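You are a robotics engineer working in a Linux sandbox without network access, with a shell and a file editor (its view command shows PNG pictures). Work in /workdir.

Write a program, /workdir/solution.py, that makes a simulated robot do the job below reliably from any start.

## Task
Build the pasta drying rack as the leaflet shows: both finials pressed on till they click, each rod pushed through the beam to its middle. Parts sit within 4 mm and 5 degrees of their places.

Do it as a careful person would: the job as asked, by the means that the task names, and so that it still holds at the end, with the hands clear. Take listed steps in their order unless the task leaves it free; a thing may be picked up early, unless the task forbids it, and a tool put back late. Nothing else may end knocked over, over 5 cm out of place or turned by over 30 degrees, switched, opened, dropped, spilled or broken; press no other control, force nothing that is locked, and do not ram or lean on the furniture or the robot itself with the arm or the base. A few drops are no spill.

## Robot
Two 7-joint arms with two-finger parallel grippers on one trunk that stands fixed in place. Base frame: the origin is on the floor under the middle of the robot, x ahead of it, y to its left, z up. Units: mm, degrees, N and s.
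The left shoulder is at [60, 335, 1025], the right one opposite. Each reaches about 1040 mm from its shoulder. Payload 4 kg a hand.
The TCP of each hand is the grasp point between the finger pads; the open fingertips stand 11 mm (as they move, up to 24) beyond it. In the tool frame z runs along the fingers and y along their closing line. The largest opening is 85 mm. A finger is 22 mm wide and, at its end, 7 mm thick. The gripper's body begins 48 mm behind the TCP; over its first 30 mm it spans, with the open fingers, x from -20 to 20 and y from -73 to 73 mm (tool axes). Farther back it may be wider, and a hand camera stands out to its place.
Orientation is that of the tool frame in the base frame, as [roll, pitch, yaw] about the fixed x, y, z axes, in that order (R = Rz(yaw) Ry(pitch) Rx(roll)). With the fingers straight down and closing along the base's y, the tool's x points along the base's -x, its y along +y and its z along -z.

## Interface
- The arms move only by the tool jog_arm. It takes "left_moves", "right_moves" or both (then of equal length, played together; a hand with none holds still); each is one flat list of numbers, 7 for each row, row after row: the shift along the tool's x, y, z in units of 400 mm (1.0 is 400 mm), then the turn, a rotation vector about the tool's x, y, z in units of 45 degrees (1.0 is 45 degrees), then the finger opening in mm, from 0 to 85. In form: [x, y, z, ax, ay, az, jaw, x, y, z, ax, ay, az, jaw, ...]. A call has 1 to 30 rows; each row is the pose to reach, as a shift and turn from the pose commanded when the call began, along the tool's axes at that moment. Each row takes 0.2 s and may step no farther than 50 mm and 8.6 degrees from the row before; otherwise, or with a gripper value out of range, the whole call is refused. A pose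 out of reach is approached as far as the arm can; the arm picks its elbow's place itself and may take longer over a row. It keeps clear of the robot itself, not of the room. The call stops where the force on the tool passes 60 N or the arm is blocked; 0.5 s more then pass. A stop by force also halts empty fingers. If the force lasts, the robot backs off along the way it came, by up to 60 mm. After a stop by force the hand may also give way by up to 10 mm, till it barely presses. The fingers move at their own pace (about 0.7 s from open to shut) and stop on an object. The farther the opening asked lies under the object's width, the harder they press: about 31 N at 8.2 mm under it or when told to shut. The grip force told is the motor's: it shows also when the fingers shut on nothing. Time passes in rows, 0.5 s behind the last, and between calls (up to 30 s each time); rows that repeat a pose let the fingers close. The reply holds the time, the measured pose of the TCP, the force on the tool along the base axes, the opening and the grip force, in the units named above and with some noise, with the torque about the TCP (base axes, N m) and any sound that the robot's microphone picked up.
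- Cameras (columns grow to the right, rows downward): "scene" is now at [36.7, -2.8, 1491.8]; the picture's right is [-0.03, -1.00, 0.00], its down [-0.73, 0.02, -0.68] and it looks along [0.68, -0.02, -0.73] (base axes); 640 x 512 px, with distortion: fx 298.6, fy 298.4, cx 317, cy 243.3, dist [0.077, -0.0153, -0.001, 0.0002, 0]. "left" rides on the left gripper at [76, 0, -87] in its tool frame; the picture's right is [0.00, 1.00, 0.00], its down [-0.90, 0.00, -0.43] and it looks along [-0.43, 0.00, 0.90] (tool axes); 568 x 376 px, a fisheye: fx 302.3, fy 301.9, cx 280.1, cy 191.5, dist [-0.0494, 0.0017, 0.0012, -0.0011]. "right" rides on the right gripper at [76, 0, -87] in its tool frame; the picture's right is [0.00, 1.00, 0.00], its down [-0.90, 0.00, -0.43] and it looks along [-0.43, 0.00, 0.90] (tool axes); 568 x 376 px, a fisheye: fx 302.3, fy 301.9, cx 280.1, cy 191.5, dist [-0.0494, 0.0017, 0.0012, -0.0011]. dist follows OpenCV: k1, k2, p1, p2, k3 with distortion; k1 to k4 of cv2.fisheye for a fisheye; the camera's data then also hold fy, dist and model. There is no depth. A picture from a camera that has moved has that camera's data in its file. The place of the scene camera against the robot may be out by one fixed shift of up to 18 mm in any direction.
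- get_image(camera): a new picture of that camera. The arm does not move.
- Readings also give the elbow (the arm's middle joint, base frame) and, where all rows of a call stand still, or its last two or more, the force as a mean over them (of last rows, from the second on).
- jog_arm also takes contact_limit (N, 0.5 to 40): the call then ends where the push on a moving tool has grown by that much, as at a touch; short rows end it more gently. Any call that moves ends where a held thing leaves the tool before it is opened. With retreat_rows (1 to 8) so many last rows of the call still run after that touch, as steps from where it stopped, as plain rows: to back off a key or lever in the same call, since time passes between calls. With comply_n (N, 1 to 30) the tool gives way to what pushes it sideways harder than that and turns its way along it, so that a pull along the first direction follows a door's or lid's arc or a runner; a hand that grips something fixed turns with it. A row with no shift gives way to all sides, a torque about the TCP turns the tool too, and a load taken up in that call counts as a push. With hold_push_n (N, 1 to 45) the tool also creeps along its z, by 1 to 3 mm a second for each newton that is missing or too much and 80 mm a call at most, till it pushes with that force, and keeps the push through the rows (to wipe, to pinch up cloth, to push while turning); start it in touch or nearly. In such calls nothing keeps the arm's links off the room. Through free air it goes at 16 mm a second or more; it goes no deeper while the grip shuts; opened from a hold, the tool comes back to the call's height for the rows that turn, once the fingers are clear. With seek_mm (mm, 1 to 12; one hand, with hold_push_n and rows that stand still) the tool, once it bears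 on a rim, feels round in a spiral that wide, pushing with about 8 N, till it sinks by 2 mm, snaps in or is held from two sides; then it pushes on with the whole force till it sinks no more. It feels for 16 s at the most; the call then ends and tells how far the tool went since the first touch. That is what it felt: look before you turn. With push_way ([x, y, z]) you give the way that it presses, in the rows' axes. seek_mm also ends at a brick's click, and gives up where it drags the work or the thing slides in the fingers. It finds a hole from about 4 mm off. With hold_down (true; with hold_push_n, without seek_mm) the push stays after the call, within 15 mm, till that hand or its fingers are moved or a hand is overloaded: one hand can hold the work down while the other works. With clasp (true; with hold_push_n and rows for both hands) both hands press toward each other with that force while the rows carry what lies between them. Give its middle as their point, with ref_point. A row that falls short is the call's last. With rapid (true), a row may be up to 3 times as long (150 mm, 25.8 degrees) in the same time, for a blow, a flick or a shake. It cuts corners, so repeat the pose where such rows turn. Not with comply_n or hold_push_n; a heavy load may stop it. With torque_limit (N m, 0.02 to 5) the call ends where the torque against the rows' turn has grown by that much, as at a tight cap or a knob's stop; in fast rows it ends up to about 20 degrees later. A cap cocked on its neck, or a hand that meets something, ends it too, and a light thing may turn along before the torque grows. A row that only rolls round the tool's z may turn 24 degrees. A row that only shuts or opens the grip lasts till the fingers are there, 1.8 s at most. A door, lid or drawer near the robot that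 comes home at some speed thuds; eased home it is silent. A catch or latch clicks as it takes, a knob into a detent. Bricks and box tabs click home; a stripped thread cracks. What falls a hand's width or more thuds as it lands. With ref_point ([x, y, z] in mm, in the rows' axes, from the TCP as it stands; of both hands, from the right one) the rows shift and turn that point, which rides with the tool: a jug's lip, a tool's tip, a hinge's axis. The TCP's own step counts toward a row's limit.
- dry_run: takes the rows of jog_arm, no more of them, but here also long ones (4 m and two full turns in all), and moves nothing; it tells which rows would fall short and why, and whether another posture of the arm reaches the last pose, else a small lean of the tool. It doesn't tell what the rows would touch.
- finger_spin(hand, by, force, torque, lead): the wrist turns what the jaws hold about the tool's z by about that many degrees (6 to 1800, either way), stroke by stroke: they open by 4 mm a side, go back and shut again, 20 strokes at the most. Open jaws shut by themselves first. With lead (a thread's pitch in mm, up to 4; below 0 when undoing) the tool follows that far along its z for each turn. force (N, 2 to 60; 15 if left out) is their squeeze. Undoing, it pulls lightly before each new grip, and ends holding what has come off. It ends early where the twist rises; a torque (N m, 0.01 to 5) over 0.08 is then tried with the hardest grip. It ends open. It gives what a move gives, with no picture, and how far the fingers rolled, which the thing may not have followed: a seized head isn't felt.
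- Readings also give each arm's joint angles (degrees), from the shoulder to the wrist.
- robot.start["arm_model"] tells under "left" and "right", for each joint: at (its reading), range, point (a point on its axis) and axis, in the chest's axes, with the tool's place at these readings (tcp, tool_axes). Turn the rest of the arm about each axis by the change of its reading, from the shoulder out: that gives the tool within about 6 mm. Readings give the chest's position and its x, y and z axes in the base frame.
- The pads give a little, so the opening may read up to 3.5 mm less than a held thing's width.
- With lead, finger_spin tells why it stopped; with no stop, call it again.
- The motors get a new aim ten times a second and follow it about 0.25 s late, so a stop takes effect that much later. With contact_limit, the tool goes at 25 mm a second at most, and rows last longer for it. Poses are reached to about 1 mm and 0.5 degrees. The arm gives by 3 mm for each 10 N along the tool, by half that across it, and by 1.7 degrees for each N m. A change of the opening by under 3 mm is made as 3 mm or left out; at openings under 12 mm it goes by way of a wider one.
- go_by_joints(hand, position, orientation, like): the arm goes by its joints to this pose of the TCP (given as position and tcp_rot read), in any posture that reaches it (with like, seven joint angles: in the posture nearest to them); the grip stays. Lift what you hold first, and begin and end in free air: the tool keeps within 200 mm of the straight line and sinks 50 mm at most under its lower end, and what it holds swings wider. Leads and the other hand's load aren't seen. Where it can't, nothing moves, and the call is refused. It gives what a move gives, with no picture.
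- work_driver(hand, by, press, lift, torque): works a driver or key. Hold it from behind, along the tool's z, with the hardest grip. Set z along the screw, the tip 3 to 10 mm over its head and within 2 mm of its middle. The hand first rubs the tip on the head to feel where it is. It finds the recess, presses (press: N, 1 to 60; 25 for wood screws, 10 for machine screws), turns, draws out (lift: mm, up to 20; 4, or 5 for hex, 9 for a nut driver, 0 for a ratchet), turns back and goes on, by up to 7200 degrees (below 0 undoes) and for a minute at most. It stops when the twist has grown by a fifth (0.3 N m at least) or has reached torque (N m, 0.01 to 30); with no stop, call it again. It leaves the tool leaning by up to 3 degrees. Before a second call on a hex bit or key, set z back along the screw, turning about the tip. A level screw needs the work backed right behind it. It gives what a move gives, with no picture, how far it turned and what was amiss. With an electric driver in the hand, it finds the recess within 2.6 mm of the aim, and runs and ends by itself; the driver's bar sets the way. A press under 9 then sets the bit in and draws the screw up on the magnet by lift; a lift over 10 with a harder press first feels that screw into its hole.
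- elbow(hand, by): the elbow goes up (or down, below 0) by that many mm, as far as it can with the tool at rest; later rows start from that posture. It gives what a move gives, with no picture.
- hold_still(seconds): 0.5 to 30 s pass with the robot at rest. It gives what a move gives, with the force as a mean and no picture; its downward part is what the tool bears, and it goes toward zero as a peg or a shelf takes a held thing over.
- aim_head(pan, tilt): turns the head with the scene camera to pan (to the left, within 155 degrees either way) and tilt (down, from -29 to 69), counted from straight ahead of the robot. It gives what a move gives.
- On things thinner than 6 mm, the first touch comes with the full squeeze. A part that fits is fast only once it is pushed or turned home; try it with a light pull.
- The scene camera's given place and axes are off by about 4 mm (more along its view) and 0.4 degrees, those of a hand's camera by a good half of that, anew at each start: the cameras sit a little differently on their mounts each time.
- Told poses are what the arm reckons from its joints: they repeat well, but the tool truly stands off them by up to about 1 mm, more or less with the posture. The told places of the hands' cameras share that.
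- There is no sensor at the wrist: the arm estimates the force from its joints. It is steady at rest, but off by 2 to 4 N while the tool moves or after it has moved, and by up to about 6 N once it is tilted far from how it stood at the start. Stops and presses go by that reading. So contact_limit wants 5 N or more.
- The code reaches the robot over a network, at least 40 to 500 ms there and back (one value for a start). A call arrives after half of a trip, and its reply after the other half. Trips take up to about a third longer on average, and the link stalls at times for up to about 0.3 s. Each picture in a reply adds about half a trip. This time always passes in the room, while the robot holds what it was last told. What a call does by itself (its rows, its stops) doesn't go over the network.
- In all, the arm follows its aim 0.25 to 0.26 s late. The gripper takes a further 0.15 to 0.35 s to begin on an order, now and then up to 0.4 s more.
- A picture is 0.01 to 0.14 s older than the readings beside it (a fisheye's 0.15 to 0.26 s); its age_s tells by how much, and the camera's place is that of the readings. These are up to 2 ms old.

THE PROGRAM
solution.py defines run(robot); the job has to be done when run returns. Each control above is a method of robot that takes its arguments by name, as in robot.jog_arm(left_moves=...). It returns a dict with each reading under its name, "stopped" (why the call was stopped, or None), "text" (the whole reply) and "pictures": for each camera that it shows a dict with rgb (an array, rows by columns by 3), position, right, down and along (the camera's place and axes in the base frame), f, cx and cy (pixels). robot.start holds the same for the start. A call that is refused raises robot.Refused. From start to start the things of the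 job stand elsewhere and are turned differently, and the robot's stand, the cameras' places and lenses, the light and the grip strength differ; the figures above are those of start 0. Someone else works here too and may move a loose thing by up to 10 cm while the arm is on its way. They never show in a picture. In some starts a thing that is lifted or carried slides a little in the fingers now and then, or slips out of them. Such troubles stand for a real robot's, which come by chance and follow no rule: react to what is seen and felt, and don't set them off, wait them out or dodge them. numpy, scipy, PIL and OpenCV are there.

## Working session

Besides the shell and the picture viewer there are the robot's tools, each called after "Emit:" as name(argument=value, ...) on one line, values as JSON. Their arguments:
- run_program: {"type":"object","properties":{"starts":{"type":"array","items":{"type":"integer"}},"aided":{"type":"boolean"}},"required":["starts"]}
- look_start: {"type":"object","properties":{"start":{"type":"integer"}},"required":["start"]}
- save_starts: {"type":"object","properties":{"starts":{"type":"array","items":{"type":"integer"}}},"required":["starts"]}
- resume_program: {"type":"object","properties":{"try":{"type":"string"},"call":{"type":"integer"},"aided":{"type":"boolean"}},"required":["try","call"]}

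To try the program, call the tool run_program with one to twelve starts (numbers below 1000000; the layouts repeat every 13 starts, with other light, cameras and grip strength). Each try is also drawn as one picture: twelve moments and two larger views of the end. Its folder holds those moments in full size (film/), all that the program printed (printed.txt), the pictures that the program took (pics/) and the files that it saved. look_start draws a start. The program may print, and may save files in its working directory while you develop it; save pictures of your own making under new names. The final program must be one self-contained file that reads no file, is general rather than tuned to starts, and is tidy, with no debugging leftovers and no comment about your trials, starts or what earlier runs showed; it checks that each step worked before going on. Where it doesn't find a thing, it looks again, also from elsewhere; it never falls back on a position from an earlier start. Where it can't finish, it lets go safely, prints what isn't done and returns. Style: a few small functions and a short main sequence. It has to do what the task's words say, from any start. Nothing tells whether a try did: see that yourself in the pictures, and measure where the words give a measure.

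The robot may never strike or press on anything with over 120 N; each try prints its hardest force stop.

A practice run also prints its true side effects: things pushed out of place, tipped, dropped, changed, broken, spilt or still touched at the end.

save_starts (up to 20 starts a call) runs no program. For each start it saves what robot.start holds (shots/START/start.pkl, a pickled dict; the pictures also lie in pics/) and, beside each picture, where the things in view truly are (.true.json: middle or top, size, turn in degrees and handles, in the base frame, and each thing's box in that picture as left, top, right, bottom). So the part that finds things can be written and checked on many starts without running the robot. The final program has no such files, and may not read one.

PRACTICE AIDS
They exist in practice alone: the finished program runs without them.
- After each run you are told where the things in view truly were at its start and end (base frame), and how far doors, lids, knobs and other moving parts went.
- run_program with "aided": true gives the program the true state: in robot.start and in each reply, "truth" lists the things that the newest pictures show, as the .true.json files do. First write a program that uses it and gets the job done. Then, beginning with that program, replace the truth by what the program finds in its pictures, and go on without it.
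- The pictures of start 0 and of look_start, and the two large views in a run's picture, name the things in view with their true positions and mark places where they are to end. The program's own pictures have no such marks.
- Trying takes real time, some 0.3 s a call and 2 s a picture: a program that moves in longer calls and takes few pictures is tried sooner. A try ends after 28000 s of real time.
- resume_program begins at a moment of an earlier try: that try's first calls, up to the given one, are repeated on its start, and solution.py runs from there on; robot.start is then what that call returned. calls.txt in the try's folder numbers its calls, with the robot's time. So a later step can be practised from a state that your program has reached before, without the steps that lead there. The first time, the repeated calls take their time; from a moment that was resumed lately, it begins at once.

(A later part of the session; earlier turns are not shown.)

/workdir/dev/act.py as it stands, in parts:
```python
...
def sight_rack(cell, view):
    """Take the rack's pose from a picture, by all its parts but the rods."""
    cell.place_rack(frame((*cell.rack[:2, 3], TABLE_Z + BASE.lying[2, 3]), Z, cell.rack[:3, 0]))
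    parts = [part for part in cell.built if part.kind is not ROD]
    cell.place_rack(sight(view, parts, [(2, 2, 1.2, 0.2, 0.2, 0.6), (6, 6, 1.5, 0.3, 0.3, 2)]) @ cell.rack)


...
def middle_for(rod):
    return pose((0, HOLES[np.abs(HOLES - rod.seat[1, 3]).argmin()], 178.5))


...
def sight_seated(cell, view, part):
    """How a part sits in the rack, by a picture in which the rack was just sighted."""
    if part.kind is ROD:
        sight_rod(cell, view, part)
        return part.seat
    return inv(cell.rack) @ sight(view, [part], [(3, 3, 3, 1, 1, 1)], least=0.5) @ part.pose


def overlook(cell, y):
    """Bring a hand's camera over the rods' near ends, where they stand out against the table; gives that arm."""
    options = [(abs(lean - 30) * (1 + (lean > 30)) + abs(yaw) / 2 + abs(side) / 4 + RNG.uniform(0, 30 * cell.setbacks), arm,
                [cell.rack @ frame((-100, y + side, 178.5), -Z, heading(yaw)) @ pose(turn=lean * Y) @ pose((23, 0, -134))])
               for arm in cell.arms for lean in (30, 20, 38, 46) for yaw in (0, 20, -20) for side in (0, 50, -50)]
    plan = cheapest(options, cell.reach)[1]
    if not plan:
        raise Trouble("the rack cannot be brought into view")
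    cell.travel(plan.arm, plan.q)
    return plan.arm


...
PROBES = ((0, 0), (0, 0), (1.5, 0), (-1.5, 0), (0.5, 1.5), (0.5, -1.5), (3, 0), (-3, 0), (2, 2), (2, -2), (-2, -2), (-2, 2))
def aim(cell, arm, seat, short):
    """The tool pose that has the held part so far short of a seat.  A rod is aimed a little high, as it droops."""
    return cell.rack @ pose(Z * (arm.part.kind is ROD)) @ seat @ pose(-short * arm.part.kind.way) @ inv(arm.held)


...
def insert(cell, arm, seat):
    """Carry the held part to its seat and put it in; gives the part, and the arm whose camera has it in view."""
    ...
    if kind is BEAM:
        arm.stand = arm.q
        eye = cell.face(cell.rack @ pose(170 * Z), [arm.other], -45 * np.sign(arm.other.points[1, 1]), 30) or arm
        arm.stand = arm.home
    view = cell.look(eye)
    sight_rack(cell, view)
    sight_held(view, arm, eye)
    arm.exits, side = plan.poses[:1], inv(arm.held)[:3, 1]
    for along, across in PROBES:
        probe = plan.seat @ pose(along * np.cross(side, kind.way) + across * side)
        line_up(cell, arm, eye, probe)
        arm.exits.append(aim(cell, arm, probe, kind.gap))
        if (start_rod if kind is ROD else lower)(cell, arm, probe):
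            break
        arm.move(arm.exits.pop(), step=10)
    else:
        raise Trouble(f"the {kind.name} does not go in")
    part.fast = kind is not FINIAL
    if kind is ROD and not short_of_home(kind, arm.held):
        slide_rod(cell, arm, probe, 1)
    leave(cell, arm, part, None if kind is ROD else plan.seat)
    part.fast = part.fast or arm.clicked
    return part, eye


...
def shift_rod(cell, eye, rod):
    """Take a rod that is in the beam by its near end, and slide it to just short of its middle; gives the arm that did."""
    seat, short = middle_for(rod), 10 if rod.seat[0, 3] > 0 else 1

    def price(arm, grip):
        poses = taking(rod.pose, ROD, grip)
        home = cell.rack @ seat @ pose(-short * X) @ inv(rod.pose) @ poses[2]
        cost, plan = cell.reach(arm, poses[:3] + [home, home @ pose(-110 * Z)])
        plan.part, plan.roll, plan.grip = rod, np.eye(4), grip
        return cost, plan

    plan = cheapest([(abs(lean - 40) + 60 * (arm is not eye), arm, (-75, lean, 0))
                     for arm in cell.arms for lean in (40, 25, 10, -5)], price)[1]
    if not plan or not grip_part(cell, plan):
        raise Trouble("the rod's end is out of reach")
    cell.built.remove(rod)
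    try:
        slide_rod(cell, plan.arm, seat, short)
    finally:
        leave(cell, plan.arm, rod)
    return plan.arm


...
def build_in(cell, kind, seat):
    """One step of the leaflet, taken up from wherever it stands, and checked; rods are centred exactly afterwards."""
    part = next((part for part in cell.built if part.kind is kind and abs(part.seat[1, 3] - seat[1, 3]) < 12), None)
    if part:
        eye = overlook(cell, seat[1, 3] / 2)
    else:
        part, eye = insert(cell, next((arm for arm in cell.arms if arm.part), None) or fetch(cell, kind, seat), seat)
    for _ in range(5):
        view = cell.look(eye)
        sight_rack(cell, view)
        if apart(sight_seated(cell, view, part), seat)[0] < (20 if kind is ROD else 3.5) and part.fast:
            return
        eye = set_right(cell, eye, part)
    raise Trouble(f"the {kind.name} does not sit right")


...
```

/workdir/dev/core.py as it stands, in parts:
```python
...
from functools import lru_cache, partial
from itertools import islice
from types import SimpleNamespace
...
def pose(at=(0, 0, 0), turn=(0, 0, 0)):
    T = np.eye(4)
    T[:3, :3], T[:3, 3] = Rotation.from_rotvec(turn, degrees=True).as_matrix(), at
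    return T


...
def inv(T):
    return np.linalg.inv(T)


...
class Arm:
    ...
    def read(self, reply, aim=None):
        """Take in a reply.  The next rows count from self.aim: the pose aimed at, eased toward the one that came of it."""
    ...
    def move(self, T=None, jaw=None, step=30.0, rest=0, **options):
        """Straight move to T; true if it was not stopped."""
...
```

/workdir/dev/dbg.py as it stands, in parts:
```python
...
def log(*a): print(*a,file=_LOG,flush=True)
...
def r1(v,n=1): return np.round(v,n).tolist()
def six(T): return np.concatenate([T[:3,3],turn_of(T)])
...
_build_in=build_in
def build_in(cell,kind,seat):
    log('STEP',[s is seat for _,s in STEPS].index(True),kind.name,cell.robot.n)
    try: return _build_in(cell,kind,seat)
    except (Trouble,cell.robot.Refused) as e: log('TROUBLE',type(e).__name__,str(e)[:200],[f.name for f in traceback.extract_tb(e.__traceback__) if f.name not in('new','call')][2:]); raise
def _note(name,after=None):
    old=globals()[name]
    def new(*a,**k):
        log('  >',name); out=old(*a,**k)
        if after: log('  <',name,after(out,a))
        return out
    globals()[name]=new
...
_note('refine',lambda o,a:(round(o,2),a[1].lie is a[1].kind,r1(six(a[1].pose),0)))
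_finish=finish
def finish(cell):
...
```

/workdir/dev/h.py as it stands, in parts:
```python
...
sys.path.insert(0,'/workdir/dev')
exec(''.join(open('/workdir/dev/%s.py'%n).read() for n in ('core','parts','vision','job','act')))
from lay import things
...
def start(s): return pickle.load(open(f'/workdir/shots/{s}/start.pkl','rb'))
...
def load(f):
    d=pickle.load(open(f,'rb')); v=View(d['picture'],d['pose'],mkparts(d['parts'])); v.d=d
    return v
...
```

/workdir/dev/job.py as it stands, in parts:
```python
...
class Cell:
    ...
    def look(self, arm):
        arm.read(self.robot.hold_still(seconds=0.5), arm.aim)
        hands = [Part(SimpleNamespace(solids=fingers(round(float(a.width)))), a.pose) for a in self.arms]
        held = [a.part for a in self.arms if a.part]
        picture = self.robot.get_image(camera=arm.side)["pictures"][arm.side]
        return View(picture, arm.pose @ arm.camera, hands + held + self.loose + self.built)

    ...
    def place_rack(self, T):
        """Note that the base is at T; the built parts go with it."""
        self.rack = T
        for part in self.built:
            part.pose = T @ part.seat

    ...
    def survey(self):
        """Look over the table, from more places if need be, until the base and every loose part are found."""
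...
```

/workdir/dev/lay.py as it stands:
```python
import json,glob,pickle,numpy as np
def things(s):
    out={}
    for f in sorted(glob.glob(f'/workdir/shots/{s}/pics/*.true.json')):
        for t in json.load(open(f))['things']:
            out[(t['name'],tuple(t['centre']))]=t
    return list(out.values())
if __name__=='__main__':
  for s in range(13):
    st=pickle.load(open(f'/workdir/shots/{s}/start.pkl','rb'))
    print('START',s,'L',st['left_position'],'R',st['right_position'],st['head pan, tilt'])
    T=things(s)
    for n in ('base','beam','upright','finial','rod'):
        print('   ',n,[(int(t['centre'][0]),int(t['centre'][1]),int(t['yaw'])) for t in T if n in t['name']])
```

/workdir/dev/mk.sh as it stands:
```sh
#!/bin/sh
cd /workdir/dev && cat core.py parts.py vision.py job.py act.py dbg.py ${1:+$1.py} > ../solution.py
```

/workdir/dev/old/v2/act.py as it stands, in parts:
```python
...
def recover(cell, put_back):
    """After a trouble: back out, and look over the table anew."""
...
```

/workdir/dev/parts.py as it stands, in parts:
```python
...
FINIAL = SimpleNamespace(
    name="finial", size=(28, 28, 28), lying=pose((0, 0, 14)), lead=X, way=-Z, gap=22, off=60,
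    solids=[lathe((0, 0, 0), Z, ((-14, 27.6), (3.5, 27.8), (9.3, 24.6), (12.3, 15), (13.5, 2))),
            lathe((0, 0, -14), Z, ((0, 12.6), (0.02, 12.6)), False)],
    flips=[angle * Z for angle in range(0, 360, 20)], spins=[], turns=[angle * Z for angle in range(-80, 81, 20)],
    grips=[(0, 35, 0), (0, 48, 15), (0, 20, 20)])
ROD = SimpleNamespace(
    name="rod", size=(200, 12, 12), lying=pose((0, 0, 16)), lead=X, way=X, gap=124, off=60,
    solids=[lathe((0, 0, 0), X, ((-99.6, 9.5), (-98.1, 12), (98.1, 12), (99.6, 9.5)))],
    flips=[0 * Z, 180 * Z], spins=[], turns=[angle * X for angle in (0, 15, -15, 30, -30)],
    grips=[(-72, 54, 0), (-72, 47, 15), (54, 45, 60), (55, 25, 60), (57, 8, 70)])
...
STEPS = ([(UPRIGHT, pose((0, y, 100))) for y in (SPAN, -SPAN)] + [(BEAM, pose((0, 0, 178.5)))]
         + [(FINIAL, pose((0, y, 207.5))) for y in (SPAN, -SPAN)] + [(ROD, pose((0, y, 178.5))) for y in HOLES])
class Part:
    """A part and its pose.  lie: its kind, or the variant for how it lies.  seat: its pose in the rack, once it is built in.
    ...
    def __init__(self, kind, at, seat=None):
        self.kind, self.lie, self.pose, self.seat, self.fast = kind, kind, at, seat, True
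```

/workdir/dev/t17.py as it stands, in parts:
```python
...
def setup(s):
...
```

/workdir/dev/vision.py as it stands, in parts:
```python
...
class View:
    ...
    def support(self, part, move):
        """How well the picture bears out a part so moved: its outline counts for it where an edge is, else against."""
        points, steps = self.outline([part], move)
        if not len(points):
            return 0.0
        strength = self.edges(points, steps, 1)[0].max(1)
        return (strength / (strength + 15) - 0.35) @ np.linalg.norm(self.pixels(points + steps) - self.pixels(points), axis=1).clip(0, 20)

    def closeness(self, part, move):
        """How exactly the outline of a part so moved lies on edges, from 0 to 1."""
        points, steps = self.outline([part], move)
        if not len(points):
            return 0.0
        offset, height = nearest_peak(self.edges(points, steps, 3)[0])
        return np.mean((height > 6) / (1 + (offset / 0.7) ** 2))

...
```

```bash
cd /workdir/dev && sed -i "s#exec(''.join(open('/workdir/dev/%s.py'%n)#exec(''.join(open('/workdir/dev/%s%s.py'%(os.environ.get('SRC',''),n))#" h.py && head -4 h.py && (SRC=old/v8/ python t17.py 84 86 90 207 208 209 210 78 > o1.txt 2>&1 &  python t17.py 84 86 90 207 208 209 210 78 > o2.txt 2>&1; wait); for f in o1.txt o2.txt; do sed 's/start.*\]\] / /; s/:x[-0-9]*,z[0-9]*,L[0-9]*//g' $f; echo; done
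```

```text
import sys,pickle,glob,json,time,os,re
sys.path.insert(0,'/workdir/dev')
exec(''.join(open('/workdir/dev/%s%s.py'%(os.environ.get('SRC',''),n)).read() for n in ('core','parts','vision','job','act')))
from lay import things
84 13  35 near 38 sing [92, 5, 11, 48] uR32 uR32 bR45W fL35 fR35 rL47 rL47 rR54 rL25 rR25 rR25 rR25 rR25
86 13  22 near 56 sing [75, 1, 4, 106] uR32 uR32 bR10>57,41W fL35 fR35 rL54 rL54 rL54 rL54 rL54 rR45 rR45 rR45
90 13  36 near 56 sing [73, 1, 2, 999] uL32 uL32 bL30W fL35 fL35 rL8 rL25 rL25 rL25 rL25 rL47 rL54 rL47
207 13  31 near 65 sing [66, 1, 2, 999] uL32 uL32 bL30W fL35 fL35 rL8 rL25 rL8 rL25 rL25 rL47 rL54 rL47
208 13  30 near 47 sing [79, 2, 4, 77] uR32 uR32 bR10>44,32W fL35 fR35 rL47 rL54 rL54 rL47 rR25 rR45 rR25 rR25
209 13  14 near 27 sing [85, 8, 10, 71] uR32 uR32 bR10>37,18W fL35 fR35 rR54 rL54 rL54 rL54 rR54 rR54 rR47 rR47
210 13  17 near 39 sing [74, 9, 10, 48] uR45 uR32 bR10>36,19W fL35 fL35 rR54 rR54 rL54 rL54 rR47 rR47 rR47 rR47
78 13  27 near 51 sing [83, 3, 4, 75] uR32 uR32 bR10>33,24W fL35 fR35 rL54 rL54 rL54 rL47 rR25 rR45 rR25 rR25

84 13  48 near 30 sing [111, 2, 4, 69] uR32 uR32 bR45W fL35 fR35 rL47 rL47 rR54 rL25 rR25 rR25 rR25 rR25
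86 13  23 near 64 sing [84, 0, 0, 999] uR45 uR32 bR10>59,38W fL35 fR35 rL54 rL54 rL54 rL54 rL54 rR45 rR45 rR45
90 13  26 near 44 sing [75, 0, 0, 999] uL32 uL32 bL30W fL35 fL35 rL25 rL25 rL25 rL25 rL25 rL47 rL54 rL47
207 13  23 near 57 sing [71, 0, 0, 999] uL32 uL32 bL30W fL35 fL35 rL25 rL25 rL25 rL25 rL25 rL47 rL54 rL47
208 13  56 near 33 sing [98, 2, 4, 82] uR32 uR15 bR10>29,17W fL35 fR35 rL54 rL54 rL54 rL47 rR25 rR25 rR25 rR25
209 13  23 near 31 sing [87, 1, 3, 86] uR32 uR32 bR10>50,18W fL35 fR35 rR54 rL54 rL54 rL54 rR47 rR54 rR54 rR47
210 13  22 near 39 sing [87, 1, 7, 74] uR32 uR32 bR10>34,19W fL35 fL35 rR54 rR54 rL54 rL54 rR47 rR47 rR54 rR47
78 13  31 near 60 sing [91, 2, 4, 86] uR32 uR32 bR10>30,17W fL35 fR35 rL54 rL54 rL54 rL54 rR25 rR45 rR25 rR25
```

```bash
cd /workdir/dev && python - <<'E'
s=open('act.py').read()
s=s.replace('''def overlook(cell, y):''','''def find_seated(cell, view, kind, seat):
    """The part that a picture shows in a seat, at whatever depth; None if the seat is empty."""
    found = []
    for short in range(-84, 85, 42) if kind is ROD else (0, 7):
        guess = seat @ pose(-short * kind.way)
        part = Part(kind, cell.rack @ guess, guess)
        with suppress(Trouble):
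            part.pose = cell.rack @ sight_seated(cell, view, part)
            found += [part] * bool(view.closeness(part, np.eye(4)) > 0.55)
    return max(found, key=lambda part: view.support(part, np.eye(4)), default=None)


def overlook(cell, y):''')
open('act.py','w').write(s)
E
cat > t71.py <<'E'
from h import *
# presence test on logged views: the view of each step's last sight_seated, and overlook views
def views(run):
    out=[]; st=None; last=None; ov=False
    for l in open(f'/workdir/runs/{run}/log.txt'):
        if l.startswith('STEP'): st=int(l.split()[1])
        if '< overlook' in l: ov=True
        if 'look v' in l:
            last=int(l.split('v')[-1])
            if ov: out.append((st,last,'over')); ov=False
        if '< sight_seated' in l and st<13 and (not out or out[-1][1]!=last): out.append((st,last,'seat'))
    return out
def rackof(v):
    f=[f for f in v.d['fits'] if f['name'].startswith('base')][0]
    return f['move']@f['parts'][0][1]
for run in sys.argv[1:]:
    line=[]
    for st,n,tag in views(run):
        v=load(f'/workdir/runs/{run}/v{n:03d}.pkl'); c=SimpleNamespace(rack=rackof(v)); allp=v.parts
        for k in ([st,st+1] if st<13 else [0,2,4,5,8,12]):
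            if k>12: continue
            kind,seat=STEPS[k]
            v.parts=[p for p in allp if not(getattr(p.kind,'name','')==kind.name and abs((inv(c.rack)@p.pose)[1,3]-seat[1,3])<12 and p.pose[2,3]>800)]
            best=(0,0,0)
            for short in range(-84,85,42) if kind is ROD else (0,7):
                g=seat@pose(-short*kind.way); p=Part(kind,c.rack@g,g)
                try:
                    p.pose=c.rack@sight_seated(c,v,p); r=(v.support(p,np.eye(4)),v.closeness(p,np.eye(4)),(inv(c.rack@seat)@p.pose)[:3,3]@kind.way)
                    if best==(0,0,0) or r>best: best=r
                except Trouble: pass
            line.append(f"{'Y' if k<=st else 'n'}{tag[0]}{kind.name[0]}:{best[0]:.0f},{best[1]*100:.0f},{best[2]:.0f}")
    print(run[-2:],' '.join(sorted(line,key=lambda t:t[:3])),flush=True)
E
(python t71.py 039_start78 039_start84 > o1.txt 2>&1 & python t71.py 039_start90 039_start91 > o2.txt 2>&1; wait); cat o1.txt o2.txt
```

```text
78 Yor:49,85,43 Yor:40,76,32 Ysb:246,80,-2 Ysf:43,47,-6 Ysf:49,67,-5 Ysr:57,80,-5 Ysr:73,86,-0 Ysr:66,78,-3 Ysr:59,86,43 Ysu:153,85,-0 Ysu:172,85,0 nor:0,0,0 nor:0,0,0 nsb:0,0,0 nsf:0,0,0 nsf:10,40,-6 nsr:0,0,0 nsr:0,0,0 nsr:10,50,84 nsr:0,0,0 nsr:0,0,0 nsu:0,0,0
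84 Yob:243,71,-0 Yob:234,67,-1 Yob:242,68,-2 Yof:46,53,-5 Yof:47,56,-5 Yof:47,58,-5 Yor:106,84,-2 Yor:84,80,-1 Yor:113,89,-7 Yor:105,82,-2 Yor:82,83,-1 Yor:111,80,-1 Yor:104,81,-2 Yor:84,79,-2 Yor:110,83,-1 You:13,60,0 You:14,63,0 You:13,61,0 Ysb:252,79,-2 Ysf:48,40,-6 Ysf:47,44,-6 Ysr:77,83,-2 Ysr:54,75,-5 Ysr:55,73,-3 Ysr:117,85,-81 Ysr:80,77,-6 Ysr:139,91,-82 Ysr:76,73,-2 Ysr:133,86,-82 Ysr:98,89,-6 Ysr:128,85,-81 Ysr:98,90,-6 Ysr:138,92,-81 Ysr:93,87,-8 Ysu:167,83,-0 Ysu:179,82,-0 nsb:0,0,0 nsf:0,0,0 nsf:13,52,1 nsr:0,0,0 nsr:-0,44,85 nsr:0,0,0 nsr:0,0,0 nsr:0,0,0 nsr:0,0,0 nsr:0,0,0 nsr:0,0,0 nsr:0,0,0 nsr:0,0,0 nsr:0,0,0 nsr:0,0,0 nsu:0,0,0
90 Yob:242,70,-0 Yob:238,69,-0 Yof:45,48,-5 Yof:44,51,-5 Yor:117,86,-10 Yor:79,78,-4 Yor:98,86,-2 Yor:110,87,-2 Yor:70,78,-1 Yor:92,85,-2 You:19,57,-7 You:17,58,-6 Ysb:251,69,-0 Ysf:36,67,0 Ysf:50,49,-6 Ysr:114,91,-81 Ysr:99,80,-4 Ysr:127,89,-82 Ysr:88,83,-2 Ysr:123,92,-82 Ysr:97,85,-3 Ysr:127,90,-82 Ysr:94,87,-3 Ysr:79,80,-9 Ysr:79,80,-3 Ysr:76,73,0 Ysr:69,80,-2 Ysu:155,79,0 Ysu:149,82,-0 nsb:0,0,0 nsf:0,0,0 nsf:0,0,0 nsr:0,0,0 nsr:0,0,0 nsr:0,0,0 nsr:0,0,0 nsr:0,0,0 nsr:0,0,0 nsr:0,0,0 nsr:0,0,0 nsr:0,0,0 nsr:0,0,0 nsr:0,0,0 nsr:7,35,84 nsu:0,0,0
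91 Yob:217,68,-0 Yob:235,70,1 Yof:44,60,-5 Yof:45,59,-5 Yor:100,85,-2 Yor:57,72,-4 Yor:108,89,-7 Yor:104,86,-2 Yor:70,81,-0 Yor:113,87,-2 You:11,52,0 You:15,54,-7 Ysb:235,81,-1 Ysf:51,47,-6 Ysf:51,71,-5 Ysr:71,75,-0 Ysr:62,77,0 Ysr:61,78,-4 Ysr:62,82,-2 Ysr:124,89,-80 Ysr:77,81,-5 Ysr:132,93,-82 Ysr:87,85,-6 Ysr:121,89,-81 Ysr:93,89,-7 Ysr:117,88,-80 Ysr:100,86,-7 Ysu:159,82,-0 Ysu:174,80,-0 nsb:0,0,0 nsf:0,0,0 nsf:0,0,0 nsr:0,0,0 nsr:4,38,84 nsr:0,0,0 nsr:0,0,0 nsr:0,0,0 nsr:0,0,0 nsr:0,0,0 nsr:0,0,0 nsr:0,0,0 nsr:0,0,0 nsr:0,0,0 nsu:0,0,0
```

```bash
cd /workdir/dev && python - <<'E'
s=open('act.py').read()
old=s[s.index('def find_seated'):s.index('def overlook')]
s=s.replace(old,'''def find_seated(cell, view, kind, seat):
    """The part that a picture shows in a seat, at whatever depth; None if the seat is empty."""
    found = [(25, None)]
    for short in range(-84, 85, 42) if kind is ROD else (0, 7):
        part = Part(kind, cell.rack @ seat @ pose(-short * kind.way), seat @ pose(-short * kind.way * (kind is ROD)))
        with suppress(Trouble):
            part.pose = cell.rack @ sight_seated(cell, view, part)
            found.append((view.support(part, np.eye(4)), part))
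    return max(found, key=lambda pair: pair[0])[1]


''')
old=s[s.index('def build_in'):s.index("    for _ in range(5):\n        view = cell.look(eye)")]
s=s.replace(old,'''def recover(cell, kind, seat):
    """See if a seat is taken: a part may have stayed there as it left the fingers, or have fallen out since.
    Gives that part, if there is one, and the arm that looked."""
    eye, count = overlook(cell, seat[1, 3] / 2), len(cell.built)
    cell.built = [part for part in cell.built if part.kind is not kind or abs(part.seat[1, 3] - seat[1, 3]) > 12]
    view = cell.look(eye)
    sight_rack(cell, view)
    part = find_seated(cell, view, kind, seat)
    if part:
        cell.built.append(part)
    elif len(cell.built) < count:
        cell.survey()
    return part, eye


def build_in(cell, kind, seat):
    """One step of the leaflet, taken up from wherever it stands, and checked; rods are centred exactly afterwards."""
    holder = next((arm for arm in cell.arms if arm.part), None)
    part, eye = recover(cell, kind, seat) if cell.setbacks and not holder else (None, None)
    if not part:
        part, eye = insert(cell, holder or fetch(cell, kind, seat), seat)
''')
s=s.replace("""    part.fast = kind is not FINIAL
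    if kind is ROD and not short""","""    if kind is ROD and not short""")
s=s.replace("""    seat, short = middle_for(rod), 10 if rod.seat[0, 3] > 0 else 1
""","""    seat, short, place = middle_for(rod), 10 if rod.seat[0, 3] > 0 else 1, np.clip(-42 - rod.seat[0, 3], -96, -75)
""").replace("arm, (-75, lean, 0))","arm, (place, lean, 0))")
s=s.replace("""    for along, across in PROBES:
        probe = plan.seat @ pose(along * np.cross(side, kind.way) + across * side)
""","""    for (along, across), twist in zip(PROBES, cycle((0, 0.7, -0.7))):
        probe = plan.seat @ pose(along * np.cross(side, kind.way) + across * side, twist * kind.way)
""")
open('act.py','w').write(s)
s=open('parts.py').read()
s=s.replace("kind, kind, at, seat, True","kind, kind, at, seat, kind is not FINIAL")
open('parts.py','w').write(s)
s=open('core.py').read()
s=s.replace("from itertools import islice","from itertools import cycle, islice")
open('core.py','w').write(s)
s=open('dbg.py').read()
s=s.replace("_finish=finish","_note('recover',lambda o,a:o[0] and r1(six(inv(a[0].rack)@o[0].pose)))\n_finish=finish")
open('dbg.py','w').write(s)
E
cat > inj2.py <<'E'


_IR=None; _ON=[False]
def _drop(arm):
    _ON[0]=False; log('  DROP',arm.part.kind.name,r1(arm.part.pose[:3,3],0))
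    arm.move(jaw=min(arm.part.kind.size)+10); arm.move(jaw=10+min(arm.part.kind.size))
    arm.move(arm.aim@pose(-45*Z)); arm.move(jaw=0)
_fetch=fetch
def fetch(cell,kind,seat):
    global _IR
    if _IR is None: _IR=np.random.default_rng(int(abs(np.sum(cell.robot.start['pictures']['scene']['rgb'].astype(int)))))
    _ON[0]=not cell.setbacks and _IR.uniform()<(0.25 if kind is ROD else 0.4)
    return _fetch(cell,kind,seat)
_lower=lower
def lower(cell,arm,seat):
    if _ON[0]:
        arm.move(aim(cell,arm,seat,_IR.uniform(0.3,0.62)*arm.part.kind.gap),step=4,contact_limit=8); _drop(arm)
    return _lower(cell,arm,seat)
_slide=slide_rod
def slide_rod(cell,arm,seat,short):
    if _ON[0] and arm.part not in cell.built:
        _slide(cell,arm,seat,_IR.uniform(10,95)); _drop(arm)
    return _slide(cell,arm,seat,short)
E
cat > t72.py <<'E'
from t17 import *
for s in map(int,sys.argv[1:]):
    c=setup(s); out=[]
    for kind,seat in STEPS:
        for sb in (1,):
            c.setbacks=sb
            try: a=overlook(c,seat[1,3]/2); L=inv(c.rack)@a.pose; out.append(a.side[0]+'%d'%np.degrees(np.arccos(-L[2,2])))
            except Trouble as e: out.append('ERR '+str(e))
        p=[p for p in c.loose if p.kind is kind][0]; c.loose.remove(p); p.seat=seat; c.built.append(p); c.place_rack(c.rack)
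    print(s,'near %d'%min(c.near+[999]),*out,flush=True)
E
(python t72.py 200 201 202 203 204 205 206 > o1.txt 2>&1 & python t72.py 207 208 209 210 211 212 84 > o2.txt 2>&1; wait); cat o1.txt o2.txt
```

```text
200 near 79 r29 r29 l29 r29 r29 l29 r29 r29 l29 r29 r29 r29 r29
201 near 56 l29 r30 l30 l29 r29 l29 l29 r29 l29 l19 l30 r29 r29
202 near 95 r29 r19 r29 l29 r30 r38 r29 r29 r29 r29 r29 r19 r30
203 near 63 r29 r29 l29 r29 r29 l29 l29 r29 r30 r29 l29 r29 r29
204 near 110 r29 r29 r30 r30 r30 r29 r29 r19 r30 l29 l30 l29 l29
205 near 57 r29 r29 r30 r29 r29 r29 r30 r30 l29 r29 r29 r29 l19
206 near 74 r30 r29 l29 l29 r29 l19 r29 r29 l29 l29 r20 r19 l30
207 near 999 l19 l29 l29 l29 l29 l29 l29 l29 l29 l19 l19 l29 l29
208 near 93 r29 r30 l29 r29 r30 l29 r19 r29 l29 l30 l29 r29 r29
209 near 78 l20 l29 r29 l29 l29 l29 r30 r29 l29 l29 r29 l29 r29
210 near 82 l29 r29 l29 l29 r29 l29 l29 l29 l29 r29 l29 r29 r29
211 near 91 r19 l30 l29 r29 r29 r29 r29 r20 r29 l29 l29 r29 r29
212 near 72 r29 r29 l29 r30 r29 l29 l29 r30 r19 l29 l29 l29 l29
84 near 58 l29 l29 r29 r29 l30 r29 r30 l29 r30 r30 r30 l29 l29
```

```bash
cd /workdir && sh dev/mk.sh inj2 && python -c "import solution" && rm -f log.txt
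```

```text
(no output)
```

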